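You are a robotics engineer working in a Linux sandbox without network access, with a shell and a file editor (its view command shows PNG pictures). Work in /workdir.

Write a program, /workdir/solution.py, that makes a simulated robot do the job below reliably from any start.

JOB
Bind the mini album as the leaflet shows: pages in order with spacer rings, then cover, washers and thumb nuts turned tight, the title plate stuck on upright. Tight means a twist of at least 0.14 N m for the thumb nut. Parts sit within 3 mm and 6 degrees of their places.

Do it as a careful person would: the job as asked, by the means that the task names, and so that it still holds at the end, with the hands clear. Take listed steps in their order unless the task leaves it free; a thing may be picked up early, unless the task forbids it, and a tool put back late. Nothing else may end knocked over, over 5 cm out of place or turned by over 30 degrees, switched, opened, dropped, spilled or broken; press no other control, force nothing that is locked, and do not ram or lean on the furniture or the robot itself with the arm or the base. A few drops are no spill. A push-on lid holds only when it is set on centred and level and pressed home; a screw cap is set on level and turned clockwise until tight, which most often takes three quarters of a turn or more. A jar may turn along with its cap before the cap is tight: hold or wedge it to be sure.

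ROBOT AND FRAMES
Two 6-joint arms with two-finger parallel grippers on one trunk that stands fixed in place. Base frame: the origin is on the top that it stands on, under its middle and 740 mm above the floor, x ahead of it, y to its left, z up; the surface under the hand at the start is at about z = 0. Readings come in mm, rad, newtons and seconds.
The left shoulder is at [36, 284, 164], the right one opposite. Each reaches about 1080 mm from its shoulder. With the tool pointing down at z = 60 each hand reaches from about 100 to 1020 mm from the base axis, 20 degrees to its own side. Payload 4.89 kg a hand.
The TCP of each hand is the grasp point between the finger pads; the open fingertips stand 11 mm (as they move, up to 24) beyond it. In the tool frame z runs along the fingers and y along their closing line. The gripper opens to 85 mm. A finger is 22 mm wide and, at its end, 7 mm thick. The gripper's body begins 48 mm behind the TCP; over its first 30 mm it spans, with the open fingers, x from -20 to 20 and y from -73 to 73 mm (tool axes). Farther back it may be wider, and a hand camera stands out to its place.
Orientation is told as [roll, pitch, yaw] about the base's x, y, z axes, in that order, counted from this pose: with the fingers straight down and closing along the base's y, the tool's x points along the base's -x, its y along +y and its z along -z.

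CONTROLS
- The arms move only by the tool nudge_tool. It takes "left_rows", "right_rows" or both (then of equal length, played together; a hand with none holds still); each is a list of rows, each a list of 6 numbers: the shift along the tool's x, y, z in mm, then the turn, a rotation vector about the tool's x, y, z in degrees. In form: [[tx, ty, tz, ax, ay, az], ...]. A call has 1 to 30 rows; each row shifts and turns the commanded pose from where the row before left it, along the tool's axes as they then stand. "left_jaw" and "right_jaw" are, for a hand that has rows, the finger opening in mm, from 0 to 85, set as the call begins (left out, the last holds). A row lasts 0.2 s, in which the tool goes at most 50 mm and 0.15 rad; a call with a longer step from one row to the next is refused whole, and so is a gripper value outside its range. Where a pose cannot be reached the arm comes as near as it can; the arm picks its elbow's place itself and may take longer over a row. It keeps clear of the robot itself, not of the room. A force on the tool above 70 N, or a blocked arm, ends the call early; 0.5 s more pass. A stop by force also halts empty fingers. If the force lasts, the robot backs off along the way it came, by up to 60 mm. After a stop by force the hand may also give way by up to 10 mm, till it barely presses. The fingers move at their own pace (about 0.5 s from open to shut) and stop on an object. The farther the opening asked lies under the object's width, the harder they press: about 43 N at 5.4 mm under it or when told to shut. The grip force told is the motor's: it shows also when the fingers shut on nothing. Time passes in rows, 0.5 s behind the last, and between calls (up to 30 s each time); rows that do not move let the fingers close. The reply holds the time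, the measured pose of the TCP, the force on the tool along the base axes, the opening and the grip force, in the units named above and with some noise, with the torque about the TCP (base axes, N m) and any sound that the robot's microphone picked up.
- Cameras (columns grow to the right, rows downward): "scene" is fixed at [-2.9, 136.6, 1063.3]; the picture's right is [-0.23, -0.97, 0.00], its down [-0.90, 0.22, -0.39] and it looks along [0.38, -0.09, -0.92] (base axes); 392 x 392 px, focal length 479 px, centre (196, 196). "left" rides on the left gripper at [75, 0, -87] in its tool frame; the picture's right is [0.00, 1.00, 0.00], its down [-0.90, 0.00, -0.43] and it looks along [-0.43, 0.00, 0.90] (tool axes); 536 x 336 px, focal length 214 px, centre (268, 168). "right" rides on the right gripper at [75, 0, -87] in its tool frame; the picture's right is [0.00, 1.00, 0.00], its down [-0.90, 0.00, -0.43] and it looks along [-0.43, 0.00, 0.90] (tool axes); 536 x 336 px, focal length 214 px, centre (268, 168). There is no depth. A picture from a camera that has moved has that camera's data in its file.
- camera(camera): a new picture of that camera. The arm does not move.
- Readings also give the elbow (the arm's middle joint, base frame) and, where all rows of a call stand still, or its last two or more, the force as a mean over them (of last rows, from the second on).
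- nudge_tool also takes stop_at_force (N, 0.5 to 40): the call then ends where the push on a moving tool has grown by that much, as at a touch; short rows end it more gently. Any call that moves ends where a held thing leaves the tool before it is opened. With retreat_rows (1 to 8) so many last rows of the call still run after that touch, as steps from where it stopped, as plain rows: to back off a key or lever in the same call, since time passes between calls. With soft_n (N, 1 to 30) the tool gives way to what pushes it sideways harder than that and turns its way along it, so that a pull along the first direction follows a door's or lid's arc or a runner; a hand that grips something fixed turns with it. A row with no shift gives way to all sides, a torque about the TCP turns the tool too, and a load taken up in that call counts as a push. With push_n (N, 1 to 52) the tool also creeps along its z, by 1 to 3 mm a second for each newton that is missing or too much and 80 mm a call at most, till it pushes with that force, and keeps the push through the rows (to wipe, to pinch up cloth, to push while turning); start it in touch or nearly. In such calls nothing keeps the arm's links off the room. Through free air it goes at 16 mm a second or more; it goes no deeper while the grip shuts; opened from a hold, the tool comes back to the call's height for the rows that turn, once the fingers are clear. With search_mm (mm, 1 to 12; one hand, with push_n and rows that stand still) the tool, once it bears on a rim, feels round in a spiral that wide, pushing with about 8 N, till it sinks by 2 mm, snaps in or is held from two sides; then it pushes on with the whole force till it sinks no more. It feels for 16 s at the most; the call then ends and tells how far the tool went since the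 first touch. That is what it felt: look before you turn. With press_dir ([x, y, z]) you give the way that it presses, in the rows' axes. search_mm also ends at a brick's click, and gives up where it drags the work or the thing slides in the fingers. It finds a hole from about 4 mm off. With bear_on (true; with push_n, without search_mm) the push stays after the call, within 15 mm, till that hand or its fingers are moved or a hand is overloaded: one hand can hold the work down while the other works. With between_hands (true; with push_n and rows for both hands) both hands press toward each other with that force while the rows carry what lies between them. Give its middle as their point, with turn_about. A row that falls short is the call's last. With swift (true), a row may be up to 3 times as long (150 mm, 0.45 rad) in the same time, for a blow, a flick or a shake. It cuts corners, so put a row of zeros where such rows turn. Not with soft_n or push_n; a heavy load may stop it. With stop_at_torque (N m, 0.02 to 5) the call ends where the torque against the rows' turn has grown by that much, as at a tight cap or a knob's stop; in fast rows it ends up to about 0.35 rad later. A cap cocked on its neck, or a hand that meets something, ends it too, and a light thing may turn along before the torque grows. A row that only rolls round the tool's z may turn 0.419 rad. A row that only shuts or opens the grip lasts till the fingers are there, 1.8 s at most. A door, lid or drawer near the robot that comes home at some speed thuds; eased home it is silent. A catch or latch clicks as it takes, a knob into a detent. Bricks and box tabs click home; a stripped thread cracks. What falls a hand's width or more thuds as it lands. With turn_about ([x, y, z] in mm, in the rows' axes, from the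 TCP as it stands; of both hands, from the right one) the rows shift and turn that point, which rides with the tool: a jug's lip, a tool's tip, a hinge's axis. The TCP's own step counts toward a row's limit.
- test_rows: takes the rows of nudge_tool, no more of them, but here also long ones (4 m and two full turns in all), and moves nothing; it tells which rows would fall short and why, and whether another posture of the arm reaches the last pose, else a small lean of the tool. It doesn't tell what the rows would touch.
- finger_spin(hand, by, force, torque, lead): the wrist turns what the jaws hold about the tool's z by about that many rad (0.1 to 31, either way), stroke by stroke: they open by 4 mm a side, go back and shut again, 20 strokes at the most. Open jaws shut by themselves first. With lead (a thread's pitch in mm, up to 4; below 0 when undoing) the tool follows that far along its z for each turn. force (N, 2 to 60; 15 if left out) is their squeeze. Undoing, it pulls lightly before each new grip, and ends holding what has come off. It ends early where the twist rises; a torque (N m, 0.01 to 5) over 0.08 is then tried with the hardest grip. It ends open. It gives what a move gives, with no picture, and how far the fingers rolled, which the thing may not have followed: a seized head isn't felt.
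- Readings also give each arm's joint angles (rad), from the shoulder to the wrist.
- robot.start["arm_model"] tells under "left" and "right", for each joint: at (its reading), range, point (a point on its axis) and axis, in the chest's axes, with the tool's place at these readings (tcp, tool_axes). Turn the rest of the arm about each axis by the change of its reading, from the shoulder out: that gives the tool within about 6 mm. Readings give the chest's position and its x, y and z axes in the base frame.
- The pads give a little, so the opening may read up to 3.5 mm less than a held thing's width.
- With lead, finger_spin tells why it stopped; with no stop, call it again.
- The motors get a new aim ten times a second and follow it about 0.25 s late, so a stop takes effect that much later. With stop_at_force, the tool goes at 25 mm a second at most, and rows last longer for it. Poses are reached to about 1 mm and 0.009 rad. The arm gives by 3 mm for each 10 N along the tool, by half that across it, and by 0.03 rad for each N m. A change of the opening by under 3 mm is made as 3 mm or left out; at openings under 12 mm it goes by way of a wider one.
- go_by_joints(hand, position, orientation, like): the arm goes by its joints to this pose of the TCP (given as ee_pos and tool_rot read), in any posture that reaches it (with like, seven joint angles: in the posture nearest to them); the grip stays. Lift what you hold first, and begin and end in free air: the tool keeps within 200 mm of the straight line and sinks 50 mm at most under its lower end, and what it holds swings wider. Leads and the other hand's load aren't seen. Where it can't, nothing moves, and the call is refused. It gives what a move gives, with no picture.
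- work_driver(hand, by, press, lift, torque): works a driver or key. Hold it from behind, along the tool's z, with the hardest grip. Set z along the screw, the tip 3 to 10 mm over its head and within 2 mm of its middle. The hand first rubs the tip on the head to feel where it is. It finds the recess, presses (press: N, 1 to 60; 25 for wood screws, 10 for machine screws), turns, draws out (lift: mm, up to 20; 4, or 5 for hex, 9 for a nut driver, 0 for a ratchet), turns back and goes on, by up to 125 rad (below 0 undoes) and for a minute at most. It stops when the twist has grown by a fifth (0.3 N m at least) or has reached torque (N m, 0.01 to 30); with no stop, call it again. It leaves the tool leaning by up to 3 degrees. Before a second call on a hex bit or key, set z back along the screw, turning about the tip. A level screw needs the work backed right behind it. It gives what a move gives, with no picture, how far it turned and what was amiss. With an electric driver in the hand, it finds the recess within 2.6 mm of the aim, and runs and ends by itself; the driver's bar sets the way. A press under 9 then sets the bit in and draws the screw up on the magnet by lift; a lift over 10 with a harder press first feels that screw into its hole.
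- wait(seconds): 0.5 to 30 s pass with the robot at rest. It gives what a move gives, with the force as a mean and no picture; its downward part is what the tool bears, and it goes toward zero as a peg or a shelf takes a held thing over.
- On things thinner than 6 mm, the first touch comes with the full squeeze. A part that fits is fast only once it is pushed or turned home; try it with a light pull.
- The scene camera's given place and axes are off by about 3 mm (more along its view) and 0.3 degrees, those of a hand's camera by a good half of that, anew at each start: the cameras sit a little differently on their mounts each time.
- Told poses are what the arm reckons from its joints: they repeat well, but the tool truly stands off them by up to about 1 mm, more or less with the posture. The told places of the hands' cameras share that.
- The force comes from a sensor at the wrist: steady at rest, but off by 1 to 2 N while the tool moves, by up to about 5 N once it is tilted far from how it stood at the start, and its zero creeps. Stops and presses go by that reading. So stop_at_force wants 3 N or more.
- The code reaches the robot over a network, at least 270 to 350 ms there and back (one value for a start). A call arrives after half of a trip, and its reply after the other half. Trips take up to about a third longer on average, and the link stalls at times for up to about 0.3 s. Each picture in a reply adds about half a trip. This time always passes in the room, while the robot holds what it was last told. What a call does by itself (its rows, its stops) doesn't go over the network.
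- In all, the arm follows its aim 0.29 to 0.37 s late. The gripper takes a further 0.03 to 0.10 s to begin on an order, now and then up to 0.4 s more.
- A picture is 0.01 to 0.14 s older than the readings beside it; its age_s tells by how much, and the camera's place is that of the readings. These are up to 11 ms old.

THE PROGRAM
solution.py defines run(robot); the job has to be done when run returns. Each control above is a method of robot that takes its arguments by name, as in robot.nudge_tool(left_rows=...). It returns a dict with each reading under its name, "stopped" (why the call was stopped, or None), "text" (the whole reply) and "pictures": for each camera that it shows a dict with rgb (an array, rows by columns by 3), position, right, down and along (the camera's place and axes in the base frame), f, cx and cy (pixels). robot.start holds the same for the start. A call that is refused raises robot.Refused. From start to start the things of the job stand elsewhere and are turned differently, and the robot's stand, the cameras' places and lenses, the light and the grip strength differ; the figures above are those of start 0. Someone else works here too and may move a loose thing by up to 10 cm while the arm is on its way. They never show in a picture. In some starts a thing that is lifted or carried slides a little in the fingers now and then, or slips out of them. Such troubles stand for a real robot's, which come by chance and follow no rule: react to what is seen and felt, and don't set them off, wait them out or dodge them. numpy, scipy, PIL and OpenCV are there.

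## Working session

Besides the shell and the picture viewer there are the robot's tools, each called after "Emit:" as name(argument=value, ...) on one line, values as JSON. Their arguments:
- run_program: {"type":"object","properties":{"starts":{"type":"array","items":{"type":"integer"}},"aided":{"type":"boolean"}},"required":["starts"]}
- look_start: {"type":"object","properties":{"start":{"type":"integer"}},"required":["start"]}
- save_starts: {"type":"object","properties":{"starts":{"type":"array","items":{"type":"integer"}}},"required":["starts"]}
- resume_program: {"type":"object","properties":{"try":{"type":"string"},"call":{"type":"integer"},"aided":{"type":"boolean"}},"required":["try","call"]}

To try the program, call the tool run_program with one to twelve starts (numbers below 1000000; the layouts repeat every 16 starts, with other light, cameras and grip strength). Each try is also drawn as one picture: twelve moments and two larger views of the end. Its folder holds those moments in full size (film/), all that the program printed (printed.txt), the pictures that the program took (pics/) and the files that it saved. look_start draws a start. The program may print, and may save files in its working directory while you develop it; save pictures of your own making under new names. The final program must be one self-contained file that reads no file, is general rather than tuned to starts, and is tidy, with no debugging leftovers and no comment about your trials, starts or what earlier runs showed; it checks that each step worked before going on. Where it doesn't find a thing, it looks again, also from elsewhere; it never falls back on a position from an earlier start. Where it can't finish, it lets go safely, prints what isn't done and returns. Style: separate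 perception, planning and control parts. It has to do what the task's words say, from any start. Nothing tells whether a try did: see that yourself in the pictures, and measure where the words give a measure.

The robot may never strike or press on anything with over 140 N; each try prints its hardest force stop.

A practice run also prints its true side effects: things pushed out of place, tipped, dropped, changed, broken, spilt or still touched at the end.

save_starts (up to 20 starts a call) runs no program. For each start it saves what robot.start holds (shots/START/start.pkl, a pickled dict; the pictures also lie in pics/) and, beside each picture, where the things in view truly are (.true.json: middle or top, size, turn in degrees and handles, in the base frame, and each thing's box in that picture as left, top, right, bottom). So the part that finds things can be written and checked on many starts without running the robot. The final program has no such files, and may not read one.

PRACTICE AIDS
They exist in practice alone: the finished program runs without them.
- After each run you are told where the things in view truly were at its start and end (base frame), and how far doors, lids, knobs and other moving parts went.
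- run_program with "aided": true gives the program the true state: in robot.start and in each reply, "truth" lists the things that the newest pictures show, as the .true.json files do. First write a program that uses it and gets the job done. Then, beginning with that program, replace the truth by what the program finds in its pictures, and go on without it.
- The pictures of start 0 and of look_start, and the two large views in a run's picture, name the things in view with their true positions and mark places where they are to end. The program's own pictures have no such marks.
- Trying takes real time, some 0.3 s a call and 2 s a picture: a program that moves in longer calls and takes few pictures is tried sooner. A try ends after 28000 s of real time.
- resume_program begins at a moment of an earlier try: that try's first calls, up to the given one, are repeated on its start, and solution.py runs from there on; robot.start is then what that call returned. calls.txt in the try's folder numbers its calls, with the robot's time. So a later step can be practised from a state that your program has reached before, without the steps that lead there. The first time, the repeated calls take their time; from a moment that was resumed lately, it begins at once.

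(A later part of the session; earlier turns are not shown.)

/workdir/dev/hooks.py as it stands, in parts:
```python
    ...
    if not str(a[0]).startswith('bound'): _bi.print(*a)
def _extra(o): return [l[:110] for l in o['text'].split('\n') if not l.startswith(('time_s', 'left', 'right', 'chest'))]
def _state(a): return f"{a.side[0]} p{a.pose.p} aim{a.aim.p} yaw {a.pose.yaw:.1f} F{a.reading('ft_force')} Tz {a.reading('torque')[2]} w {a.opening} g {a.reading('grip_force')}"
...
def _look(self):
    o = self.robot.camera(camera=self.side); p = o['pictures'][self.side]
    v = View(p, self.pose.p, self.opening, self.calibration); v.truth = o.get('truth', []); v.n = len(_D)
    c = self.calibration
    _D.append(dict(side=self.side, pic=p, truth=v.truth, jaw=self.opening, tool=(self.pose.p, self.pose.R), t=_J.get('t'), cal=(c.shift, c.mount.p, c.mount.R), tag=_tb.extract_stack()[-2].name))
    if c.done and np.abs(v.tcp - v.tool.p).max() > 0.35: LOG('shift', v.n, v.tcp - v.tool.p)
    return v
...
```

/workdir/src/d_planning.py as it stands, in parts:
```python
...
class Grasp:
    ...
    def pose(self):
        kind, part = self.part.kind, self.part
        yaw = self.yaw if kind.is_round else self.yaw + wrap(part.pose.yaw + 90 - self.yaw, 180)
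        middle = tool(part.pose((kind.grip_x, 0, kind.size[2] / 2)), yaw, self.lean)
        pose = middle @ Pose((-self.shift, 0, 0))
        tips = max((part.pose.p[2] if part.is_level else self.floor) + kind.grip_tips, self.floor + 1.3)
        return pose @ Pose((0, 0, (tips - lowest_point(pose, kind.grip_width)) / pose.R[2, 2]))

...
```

View /workdir/view/show.png

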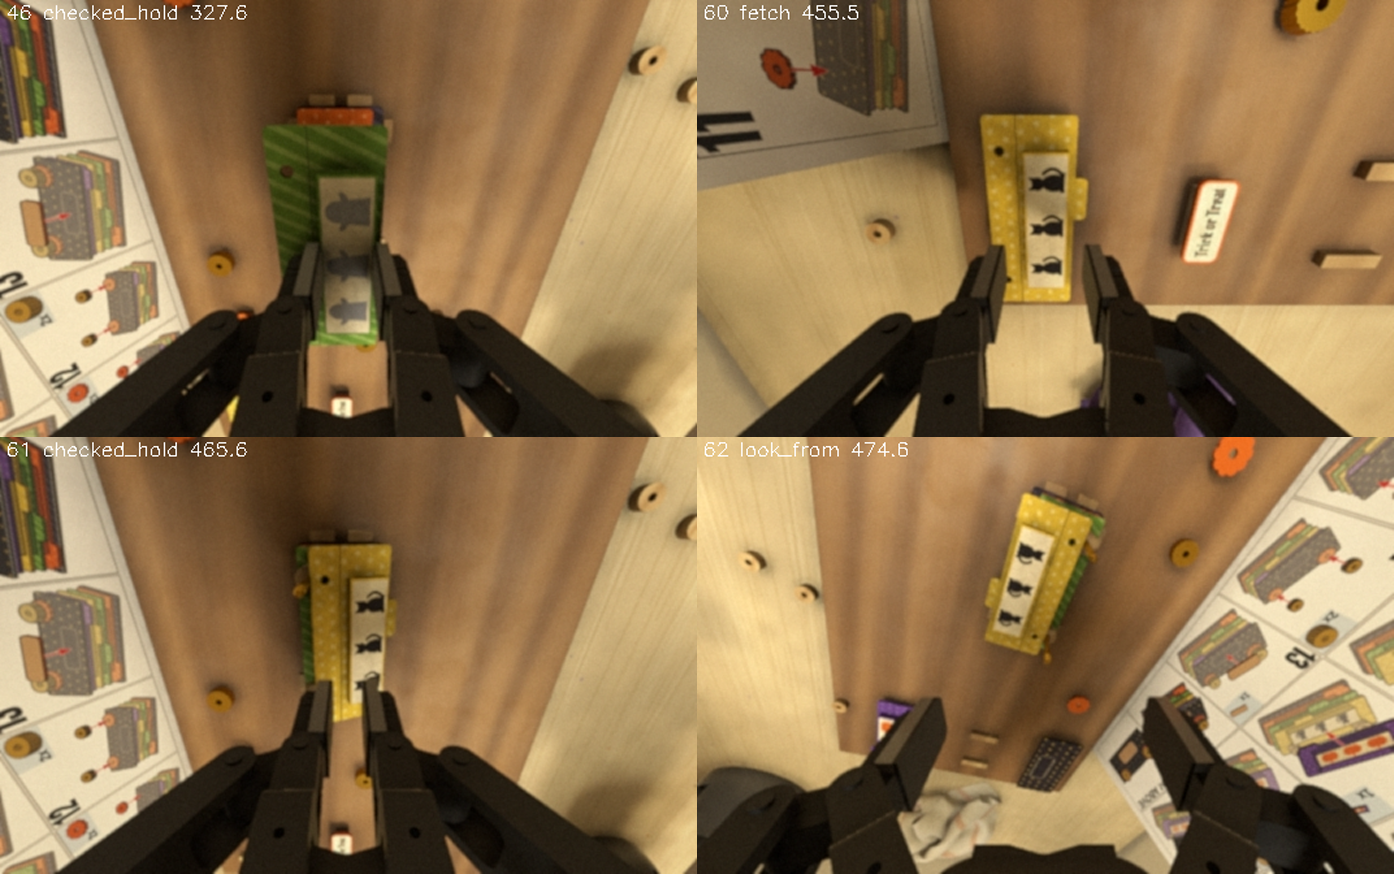

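```bash
cd /workdir; sed -i "s/('time_s', 'left', 'right', 'chest')/('time_s', 'left', 'right', 'chest', 'hardest', 'stops so')/" dev/hooks.py; sed -i "s/> 0.35: LOG('shift'/> 0.8: LOG('shift'/" dev/hooks.py
cat > dev/lg.sh <<'E'
#!/bin/bash
# lg.sh run from to [width]
awk -v a=$2 -v b=$3 '{t=substr($0,2,6)+0; if(t>=a&&t<=b)print}' /workdir/runs/$1/log.txt | grep -v -E "shift [0-9]+ \[| \['hardest press" | sed -E "s/aim\[[^]]*\] //; s/ +/ /g; s/'//g; s/; the commanded pose.*//" | cut -c1-${4:-190}
E
chmod +x dev/lg.sh; dev/lg.sh 016_start2 656 860 | grep -v -E 'push 2.5|touch to'; echo; dev/lg.sh 016_start2 1030 1260
```

```text
[ 656.6] again #97 spacer ring [ 55.81 157.75 3.97] yaw -0.0 tilt 0 {hole: 1.0, rim: 0.92} seen 2.0 moved [ 0.04 0.06 -0.17] [(ring, [56.0, 158.0, 4.0], 90.0, 0)]
[ 665.0] >> spacer ring on the left post at 47 mm: the fingers didnt close on it
[ 694.8] >> spacer ring on the left post at 47 mm: the left arm stopped: it fell short
[ 720.8] again #104 spacer ring [ 149.1 -203.6 12.32] yaw -0.0 tilt 0 {hole: 1.0, rim: 0.91} seen 1.3 moved [ 0.08 0.56 -0.13] [(ring, [150.0, -204.0, 12.0], -109.0, 0)]
[ 723.0] again #105 spacer ring [ 149.11 -203.71 11.99] yaw -0.0 tilt 0 {hole: 1.0, rim: 0.93} seen 2.6 moved [ 0.01 -0.1 -0.33] [(ring, [150.0, -204.0, 12.0], -109.0, 0)]
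[ 731.5] >> spacer ring on the left post at 47 mm: the fingers didnt close on it
[ 746.1] stock [(late, 318, 338, 18, 0.99, 0), ( nut, 396, 122, 12, 0.95, 0), (sher, 408, -40, 17, 0.92, 0), ( nut, 392, 247, 13, 0.92, 0), (over, 419, -170, 17, 0.91, 0), (sher, 409, 209, 1
[ 766.5] again #108 spacer ring [ 130.2 -240.73 2.65] yaw 0.0 tilt 0 {hole: 1.0, rim: 1.0} seen 1.0 moved [ 0.13 0.38 -0.02] [(ring, [132.0, -241.0, 4.0], -28.0, 0)]
[ 768.7] again #109 spacer ring [ 130.18 -240.67 2.87] yaw -0.0 tilt 0 {hole: 1.0, rim: 1.0} seen 2.0 moved [-0.02 0.06 0.22] [(ring, [132.0, -241.0, 4.0], -28.0, 0)]
[ 775.1] took spacer ring shift 1.5 l p[ 128.8 -242.4 25.7] yaw -150.1 F[0.3, -3.1, 0.2] Tz -0.03 w 15.6 g 31.9 want [ 128.88 -241.42 25.8 ]
[ 781.2] inhand #110 spacer ring [-2.8 -0.01 -0. ] -0.00 {rim: 0.94, hole: 1.0} 0.64 [341.75 126.05 98.17] [(ring, [342.0, 126.0, 100.0], 122.0, 1)]
[ 781.2] >> spacer ring on the left post at 47 mm: it has shifted in the fingers
[ 831.5] stock [(late, 318, 338, 18, 0.99, 0), ( nut, 396, 122, 12, 0.95, 0), (sher, 408, -40, 17, 0.92, 0), ( nut, 392, 247, 13, 0.92, 0), (over, 419, -170, 17, 0.91, 0), (sher, 409, 209, 1
[ 834.2] again #118 spacer ring [236.43 74.76 11.67] yaw 0.0 tilt 0 {hole: 1.0, rim: 1.0} seen 1.0 moved [-0.04 0.48 -0.08] [(ring, [237.0, 75.0, 12.0], 122.0, 0)]
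[ 836.4] again #119 spacer ring [236.44 74.48 11.57] yaw 0.0 tilt 0 {hole: 1.0, rim: 1.0} seen 2.0 moved [ 0.01 -0.28 -0.09] [(ring, [237.0, 75.0, 12.0], 122.0, 0)]
[ 843.0] took spacer ring shift 1.5 l p[238.1 74.6 33.9] yaw -0.0 F[-0.6, -0.6, -0.1] Tz 0.0 w 15.6 g 31.3 want [237.94 74.48 34.07]
[ 845.3] inhand #120 spacer ring [-0.41 -0.19 0. ] 0.00 {rim: 0.82, hole: 1.0} 0.66 [338.76 126.3 99.44] [(ring, [339.0, 127.0, 100.0], 121.0, 2)]

[1044.7] stock [(late, 318, 338, 18, 0.99, 0), ( nut, 396, 122, 12, 0.95, 0), (sher, 408, -40, 17, 0.92, 0), ( nut, 392, 247, 13, 0.92, 0), (sher, 410, 206, 17, 0.94, 0)] missing []
[1047.8] again #141 washer [410.32 206.95 17.59] yaw -0.0 tilt 0 {hole: 1.0, rim: 0.84} seen 1.0 moved [0.09 0.01 0.14] [(sher, [411.0, 208.0, 18.0], -86.0, 0)]
[1049.9] again #142 washer [410.07 207. 17.79] yaw -0.0 tilt 0 {hole: 1.0, rim: 0.81} seen 2.0 moved [-0.25 0.05 0.2 ] [(sher, [411.0, 208.0, 18.0], -86.0, 0)]
[1056.7] took washer shift 0 l p[409.9 206.9 40.3] yaw -0.1 F[-0.8, -0.1, 2.4] Tz 0.01 w 24.4 g 31.0 want [410.07 207. 39.89]
[1058.9] inhand #143 washer [ 0.08 -0.1 -0. ] 0.00 {rim: 0.6, hole: 0.83} 0.73 [339.65 128.41 99.83] [(sher, [341.0, 129.0, 99.0], -87.0, 0)]
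[1063.3] touch to 91.8 l p[340.5 128. 96.1] yaw -0.2 F[-1.0, -0.6, 0.6] Tz 0.01 w 24.4 g 31.2
[1067.1] touch to 91.8 l p[341.7 128.1 96. ] yaw -0.2 F[-1.1, -0.1, 0.4] Tz -0.01 w 24.4 g 31.2
[1070.2] touch to 91.8 l p[341.1 128.9 98.5] yaw -0.1 F[-0.7, 0.2, 0.1] Tz 0.01 w 12.8 g 0.0
[1073.3] touch to 91.8 l p[339.6 129.5 98.3] yaw -0.1 F[-0.3, -0.2, 0.7] Tz 0.0 w 12.8 g 0.1
[1076.6] touch to 91.8 l p[339.2 128.8 98.6] yaw -0.2 F[-0.5, -0.4, 0.4] Tz 0.0 w 12.8 g 0.1
[1087.4] touch to 78.1 l p[338.9 127.2 85.2] yaw -0.6 F[-0.3, -0.6, 0.8] Tz 0.01 w 15.9 g 0.8
[1092.4] push 2.5 l p[339.6 126.9 85.4] yaw -0.6 F[-1.1, 0.1, 2.6] Tz 0.01 w 15.9 g 0.7
[1094.0] touch to 84.1 l p[339.6 126.9 85.4] yaw -0.7 F[-0.9, -0.3, 0.5] Tz 0.01 w 15.9 g 0.1
[1099.1] push 2.5 l p[339.8 127.3 85.3] yaw -0.6 F[-0.6, 0.0, 3.3] Tz 0.01 w 15.9 g 0.0
[1101.1] touch to 84.1 l p[339.8 127.2 85.4] yaw -0.7 F[-0.3, 0.0, 1.0] Tz 0.0 w 15.9 g 0.1
[1106.1] push 2.5 l p[339.6 126.9 85.4] yaw -0.7 F[0.8, 0.3, 2.4] Tz -0.02 w 15.9 g 0.3
[1107.8] touch to 84.1 l p[339.6 126.9 85.4] yaw -0.7 F[-0.2, -0.3, 0.8] Tz -0.01 w 15.9 g 0.0
[1112.8] push 2.5 l p[339.3 127.2 85.2] yaw -0.7 F[-0.6, 0.4, 0.4] Tz 0.0 w 15.9 g 0.3
[1115.7] touch to 78.1 l p[339.3 127.2 85.1] yaw -0.7 F[-0.4, 0.0, 0.8] Tz 0.0 w 15.9 g 0.1
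[1120.8] push 2.5 l p[339.6 127.7 85.3] yaw -0.6 F[-1.4, 0.0, 0.1] Tz 0.0 w 15.9 g 0.0
[1123.9] touch to 78.1 l p[339.7 127.7 85.2] yaw -0.6 F[-1.1, -0.2, 0.5] Tz 0.0 w 15.9 g 0.0
[1129.0] push 2.5 l p[339.5 127.6 85.2] yaw -0.7 F[1.4, 0.3, 2.1] Tz 0.0 w 15.9 g 1.0
[1129.0] >> washer on the left post at 59 mm: it stuck on the posts
[1159.6] stock [(late, 318, 338, 18, 0.99, 0), ( nut, 396, 122, 12, 0.95, 0), (sher, 408, -40, 17, 0.92, 0), ( nut, 392, 247, 13, 0.92, 0)] missing [washer]
[1162.6] again #151 washer [408.38 -37.49 17.48] yaw -0.0 tilt 0 {hole: 1.0, rim: 0.88} seen 1.0 moved [-0.57 2.63 0.13] [(sher, [409.0, -37.0, 18.0], -90.0, 0)]
[1164.7] again #152 washer [408.28 -37.47 17.55] yaw -0.0 tilt 0 {hole: 1.0, rim: 0.91} seen 2.0 moved [-0.1 0.02 0.07] [(sher, [409.0, -37.0, 18.0], -90.0, 0)]
[1171.5] took washer shift 0 l p[408.5 -37.2 39.9] yaw -0.1 F[-0.4, 0.3, 0.2] Tz 0.0 w 24.0 g 31.6 want [408.28 -37.47 39.65]
[1173.9] inhand #153 washer [ 0.48 -0.07 0. ] -0.00 {rim: 0.65, hole: 0.58} 0.73 [339.42 127.94 99.77] [(sher, [340.0, 128.0, 100.0], -90.0, 0)]
[1178.6] touch to 91.8 l p[340.1 127.9 95.6] yaw -0.1 F[-0.9, -0.2, 1.0] Tz 0.01 w 24.0 g 30.8
[1183.0] touch to 91.8 l p[342. 128.6 95.7] yaw -0.1 F[-0.5, 0.4, 0.1] Tz 0.01 w 24.0 g 30.9
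[1187.3] touch to 91.8 l p[340.6 129.5 95. ] yaw -0.1 F[-0.9, -0.3, -0.4] Tz 0.0 w 24.0 g 31.5
[1191.7] touch to 91.8 l p[339.7 129.7 94.5] yaw -0.1 F[-0.3, 0.0, -0.2] Tz 0.02 w 24.0 g 31.3
[1196.4] touch to 91.8 l p[339.1 128.3 95.5] yaw -0.1 F[-0.8, 0.2, 0.7] Tz 0.01 w 24.0 g 31.8
[1200.5] touch to 91.8 l p[339.8 127.8 95.5] yaw -0.6 F[-0.3, -0.4, 0.1] Tz 0.0 w 24.0 g 31.5
[1204.5] touch to 91.8 l p[341.1 127.2 95.5] yaw -0.6 F[0.2, -0.4, -0.2] Tz 0.0 w 24.0 g 31.4
[1208.6] touch to 91.8 l p[342.8 129.6 95.5] yaw -0.6 F[-0.2, 0.1, 0.1] Tz 0.0 w 24.0 g 31.7
[1216.8] touch to 84.1 l p[340.2 130.9 87.6] yaw -0.1 F[-0.7, -0.2, -0.1] Tz 0.01 w 24.0 g 31.2
[1221.9] push 2.5 l p[340.7 130.9 87.7] yaw -0.1 F[-1.3, -0.1, 0.5] Tz 0.01 w 24.0 g 31.6
[1223.6] touch to 84.1 l p[340.6 130.9 87.6] yaw -0.1 F[-1.4, -0.1, 0.5] Tz 0.01 w 24.0 g 31.4
[1228.6] push 2.5 l p[341.1 131.1 87.5] yaw -0.1 F[-2.0, -0.2, 2.8] Tz 0.0 w 24.0 g 31.4
[1230.5] touch to 84.1 l p[340.8 131. 87.5] yaw -0.1 F[-1.7, -0.6, 0.8] Tz 0.01 w 24.0 g 31.8
[1235.5] push 2.5 l p[340.7 131. 87.4] yaw -0.1 F[-1.2, 0.0, 2.9] Tz 0.0 w 24.0 g 31.9
[1237.4] touch to 84.1 l p[340.6 131. 87.5] yaw -0.1 F[-0.5, -0.5, 0.7] Tz 0.01 w 24.0 g 31.1
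[1242.4] push 2.5 l p[341. 131.1 87.6] yaw -0.1 F[-1.3, -0.1, 0.6] Tz 0.03 w 24.0 g 31.8
[1244.0] touch to 84.1 l p[340.9 131.1 87.6] yaw -0.1 F[-1.7, 0.2, 0.5] Tz 0.01 w 24.0 g 31.1
[1249.0] push 2.5 l p[341.1 131.1 87.5] yaw -0.1 F[-1.8, 0.6, 3.2] Tz 0.03 w 24.0 g 31.1
[1251.0] touch to 84.1 l p[340.7 131.1 87.5] yaw -0.1 F[-1.5, -0.1, 0.8] Tz 0.02 w 24.0 g 31.2
[1256.0] push 2.5 l p[340.7 131.2 87.5] yaw -0.1 F[-1.5, -0.5, 2.7] Tz 0.01 w 24.0 g 31.4
[1256.0] >> washer on the left post at 59 mm: it stuck on the posts
```

```bash
cd /workdir && ls && wc -l src/* && cat build.sh && cat src/a_head.py src/b_kit.py
```

```text
build.sh
dev
pics
runs
shots
solution.py
src
start0
view
  107 src/a_head.py
  139 src/b_kit.py
  419 src/c_perception.py
  224 src/d_planning.py
  196 src/e_control.py
  318 src/f_job.py
 1403 total
#!/bin/bash
# ./build.sh [dev [extra files]]
cd /workdir; cat src/[a-z]_*.py > solution.py
if [ "$1" = dev ]; then shift; cat dev/hooks.py "$@" >> solution.py; fi
python -c "import ast;ast.parse(open('solution.py').read())" && wc -l solution.py
"""Bind the mini album: pages and spacer rings, cover, washers, thumb nuts, title plate.

Lengths are in mm and angles in degrees unless a name says otherwise.  A part's frame has its
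origin in the middle of its underside, z up and x toward the bound edge.
"""
import functools
import itertools
import math
import operator
from dataclasses import dataclass, field

import cv2
import numpy as np
from scipy.optimize import least_squares
from scipy.spatial.transform import Rotation

first = operator.itemgetter(0)


# ======================================================================================
# Geometry
# ======================================================================================

class Pose:
    """A rigid placement: position p and rotation matrix R."""

    def __init__(self, p=(0, 0, 0), R=None):
        self.p = np.array(p, float)
        self.R = np.eye(3) if R is None else R

    def __matmul__(self, other):
        return Pose(self.p + self.R @ other.p, self.R @ other.R)

    def __add__(self, shift):
        return Pose(self.p + shift, self.R)

    def __call__(self, points):
        return np.asarray(points, float) @ self.R.T + self.p

    def inv(self):
        return Pose(-self.R.T @ self.p, self.R.T)

    def at_height(self, z):
        return Pose((self.p[0], self.p[1], z), self.R)

    @property
    def yaw(self):
        """Heading of the y axis, which is the closing line for a tool."""
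        return math.degrees(math.atan2(-self.R[0, 1], self.R[1, 1]))

    @property
    def tilt(self):
        return math.degrees(math.acos(min(1.0, abs(self.R[2, 2]))))


def turn(axis, degrees):
    return Rotation.from_euler(axis, degrees, degrees=True).as_matrix()


def spin(vector):
    return Rotation.from_rotvec(vector).as_matrix()


def spin_vector(R):
    return Rotation.from_matrix(R).as_rotvec()


def flat(p, yaw=0.0):
    """Pose of a thing that lies level."""
    return Pose(p, turn("z", yaw))


def wrap(degrees, period=360.0):
    return (degrees + period / 2) % period - period / 2


def apart(a, b):
    """Distance between two points as seen from above."""
    return math.hypot(a[0] - b[0], a[1] - b[1])


# ======================================================================================
# The hand
# ======================================================================================

FINGERS_DOWN = np.diag([-1.0, 1.0, -1.0])
CAMERA_ON_TOOL = Pose((75, 0, -87), turn("y", -25.5) @ turn("z", 90))
PALM_ROW = 296                                  # the palm fills the picture below this row
CLEAR_GAZE = np.array([-0.14, 0.0, 0.99])       # middle of the view that the fingers leave free


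def tool(p, yaw=0.0, lean=0.0, roll=0.0):
    """Tool pose with the fingers down; a positive lean swings the tips away from the camera."""
    return Pose(p, turn("z", yaw) @ turn("y", -lean) @ turn("x", roll) @ FINGERS_DOWN)


def tip_length(jaw):
    """How far the fingertips stand beyond the TCP at an opening."""
    return float(np.interp(jaw, [0, 16, 24, 40, 57, 70, 85], [24.1, 24.5, 24.1, 22.6, 19.8, 16.3, 11]))


def finger_sections(jaw):
    """Cross sections of one finger from tip to palm: (z, half width in x, inner y, outer y)."""
    tip, face = tip_length(jaw), jaw / 2
    return [(tip, 11, face, face + 7.5), (tip - 16, 11, face, face + 8), (tip - 20, 11, face, face + 15),
            (tip - 38, 12, face, face + 25), (tip - 48, 19, face * 0.9, face + 33),
            (-80, 20, 8, max(face + 33, 68))]


# ======================================================================================
# The kit: shapes of the parts, and the order that the leaflet shows
# ======================================================================================

BRIGHT, DARK, EITHER = 1, -1, 0     # how the inside of an edge compares with its outside
EDGE = np.dtype([("point", float, 3), ("normal", float, 3), ("tangent", float, 3),
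                 ("contrast", float), ("wall", float), ("group", "U8")])


def level_edges(group, points, normals, z, contrast, wall=0):
    """Samples of level edges, with outward normals and the height of the wall below them."""
    return np.array([((x, y, z), (nx, ny, 0), (-ny, nx, 0), contrast, wall, group)
                     for (x, y), (nx, ny) in zip(points, normals)], EDGE)


def circle(group, radius, z, contrast, count, middle=(0, 0)):
    angles = (np.arange(count) + 0.5) * 2 * np.pi / count
    normals = np.column_stack([np.cos(angles), np.sin(angles)])
    return level_edges(group, np.add(middle, radius * normals), normals, z, contrast)


def rectangle(group, x0, x1, half_y, z, contrast, wall=0, corner=4, pitch=2.0, near_side=True):
    xs = np.linspace(x0 + corner, x1 - corner, int((x1 - x0) / pitch))
    ys = np.linspace(corner - half_y, half_y - corner, int(half_y / pitch))
    samples = [((x, s * half_y), (0, s)) for x in xs for s in (-1, 1)] + [((x1, y), (1, 0)) for y in ys]
    if near_side:
        samples += [((x0, y), (-1, 0)) for y in ys]
    return level_edges(group, *zip(*samples), z, contrast, wall)


@dataclass(eq=False)
class Kind:
    """A kind of part: how it looks, how it is taken and where it sits in the album."""
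    name: str
    size: tuple                 # extent along x, along y, height
    edges: list
    colour: str = ""
    count: int = 1
    is_round: bool = False
    waviness: float = 0.0       # how far its edges may seem to stray from the samples
    grip_x: float = 0.0         # where the fingers take it, and how wide it is there
    grip_width: float = 0.0
    grip_tips: float = 0.0      # height of the fingertips over its underside
    squeeze: float = 8.0        # how far under its width the jaw is set
    seat_x: float = 0.0         # its origin's distance ahead of the posts when it is bound
    rise: float = 0.0           # how much it adds to the stack

    def edges_seen_from(self, eye):
        """Edge samples for an eye given in the part's frame."""
        edges = np.concatenate(self.edges)
        edges["point"][:, 2] -= edges["wall"] * (((eye - edges["point"]) * edges["normal"]).sum(1) > 0)
        return edges


class Cylinder(Kind):
    """A ring or a nut, which may lie on either face, lean, or stand on its rim."""

    def edges_seen_from(self, eye):
        edges, height = np.concatenate(self.edges), self.size[2]
        toward = eye - (0, 0, height / 2)
        toward /= np.linalg.norm(toward)
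        rim = edges[edges["group"] == "rim"]
        if abs(toward[2]) < 0.3:
            edges = rim[abs(rim["normal"] @ toward) > 0.5]
        if abs(toward[2]) < 0.8:
            foot = rim[rim["normal"] @ toward > 0.3]
            foot["point"][:, 2] = 0
            side = np.cross((0, 0, 1), toward)
            side /= np.linalg.norm(side)
            flanks = np.array([(s * side * self.size[0] / 2 + (0, 0, z * height), s * side, (0, 0, 1), EITHER, 0, "rim")
                               for s in (-1, 1) for z in (0.2, 0.4, 0.6, 0.8)], EDGE)
            edges = np.concatenate([edges, foot[::2], flanks])
        if toward[2] < 0:
            edges["point"][:, 2] = height - edges["point"][:, 2]
        return edges


POST_Y = 42.0
HOLE_RADIUS = 2.65


def page(colour):
    edges = [rectangle("photo", -17.0, 5.0, 41.6, 11, BRIGHT, corner=2),
             rectangle("outline", -22, 27.1, 60, 3, EITHER, wall=3, pitch=2.5, near_side=False),
             *(circle("hole", HOLE_RADIUS, 3, DARK, 12, (19, y)) for y in (-POST_Y, POST_Y))]
    return Kind(colour + " page", (56, 120, 11), edges, colour,
                grip_x=-6.0, grip_width=24, grip_tips=4.8, seat_x=-19.0, rise=2.9)


def disc(shape, name, width, height, rim, **more):
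    edges = [circle("rim", rim, height, EITHER, 32), circle("hole", HOLE_RADIUS, height, DARK, 12)]
    return shape(name, (width, width, height), edges, is_round=True, grip_width=width, rise=height, **more)


PAGES = [page(colour) for colour in ("orange", "green", "yellow", "purple")]
RING = disc(Cylinder, "spacer ring", 16, 8, 8.05, count=8, grip_tips=2.0, squeeze=16)
NUT = disc(Cylinder, "thumb nut", 20, 12, 10.25, count=2, grip_tips=3.0)
WASHER = disc(Kind, "washer", 24, 3, 11.8, count=2, grip_tips=-0.5, colour="orange", waviness=0.7)
FRAME_X = -8.5
COVER = Kind("cover", (57, 124, 3.5),
             [rectangle("outline", -28.5, 28.5, 62, 3.5, DARK, wall=3.5, pitch=2.5),
              *(rectangle("frame", FRAME_X - 10.2 - d, FRAME_X + 10.2 + d, 26.1 + d, 3.5, contrast)
                for d, contrast in ((0.8, BRIGHT), (-0.8, DARK)))],
             "dark", waviness=0.4, grip_width=57, grip_tips=-3, squeeze=3, seat_x=-19.5, rise=3.5)
PLATE = Kind("title plate", (22, 54, 6), [rectangle("label", -9.6, 9.6, 25.5, 6, BRIGHT, pitch=1.5)],
             "cream", waviness=0.3, grip_width=22, grip_tips=1.5, squeeze=0.8, seat_x=COVER.seat_x + FRAME_X, rise=6)
BACK = Kind("back cover", (57, 124, 3.7), [rectangle("outline", -28.5, 28.5, 62, 3.7, DARK, wall=2, pitch=1.5)],
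            "dark", seat_x=-19.5, rise=3.7)
BOARD = Kind("board", (330, 660, 8), [rectangle("outline", -165, 165, 330, 8, DARK, wall=6, corner=15, pitch=8)])
LOOSE_KINDS = PAGES + [COVER, PLATE, WASHER, NUT, RING]

BACK_ON_BOARD = Pose((15.5, 0, 8))
PEDESTAL = 8.0                      # height of the blocks that the flat parts are laid out on
LEAFLET_FOOT, LEAFLET_HALF_WIDTH = 165.0, 210.0     # in the board's frame
LEAFLET_RUN, LEAFLET_HEIGHT = 193.0, 265.0
WALL_X = 395.0
SHAFT_TOP, STUD_TOP = 63.0, 72.0    # heights over the table of a post's shoulder and of its threaded end


@dataclass(eq=False)
class Step:
    """A part, and its seat in the album's frame, whose origin is on the table midway between the posts."""
    kind: Kind
    seat: Pose

    def __str__(self):
        side = {1: " on the left post", -1: " on the right post", 0: ""}[int(np.sign(self.seat.p[1]))]
        return f"{self.kind.name}{side} at {self.seat.p[2]:.0f} mm"


def leaflet_steps():
    """The back cover, which is there already, and all that goes on it, in the leaflet's order."""
    steps, level = [], BOARD.size[2]
    for kind in (BACK, *(layer for sheet in PAGES for layer in (sheet, RING)), COVER, WASHER, NUT):
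        steps += [Step(kind, Pose((kind.seat_x, y, level))) for y in ((POST_Y, -POST_Y) if kind.is_round else (0,))]
        level += kind.rise
    return steps + [Step(PLATE, Pose((PLATE.seat_x, 0, level - NUT.rise - WASHER.rise)))]
```

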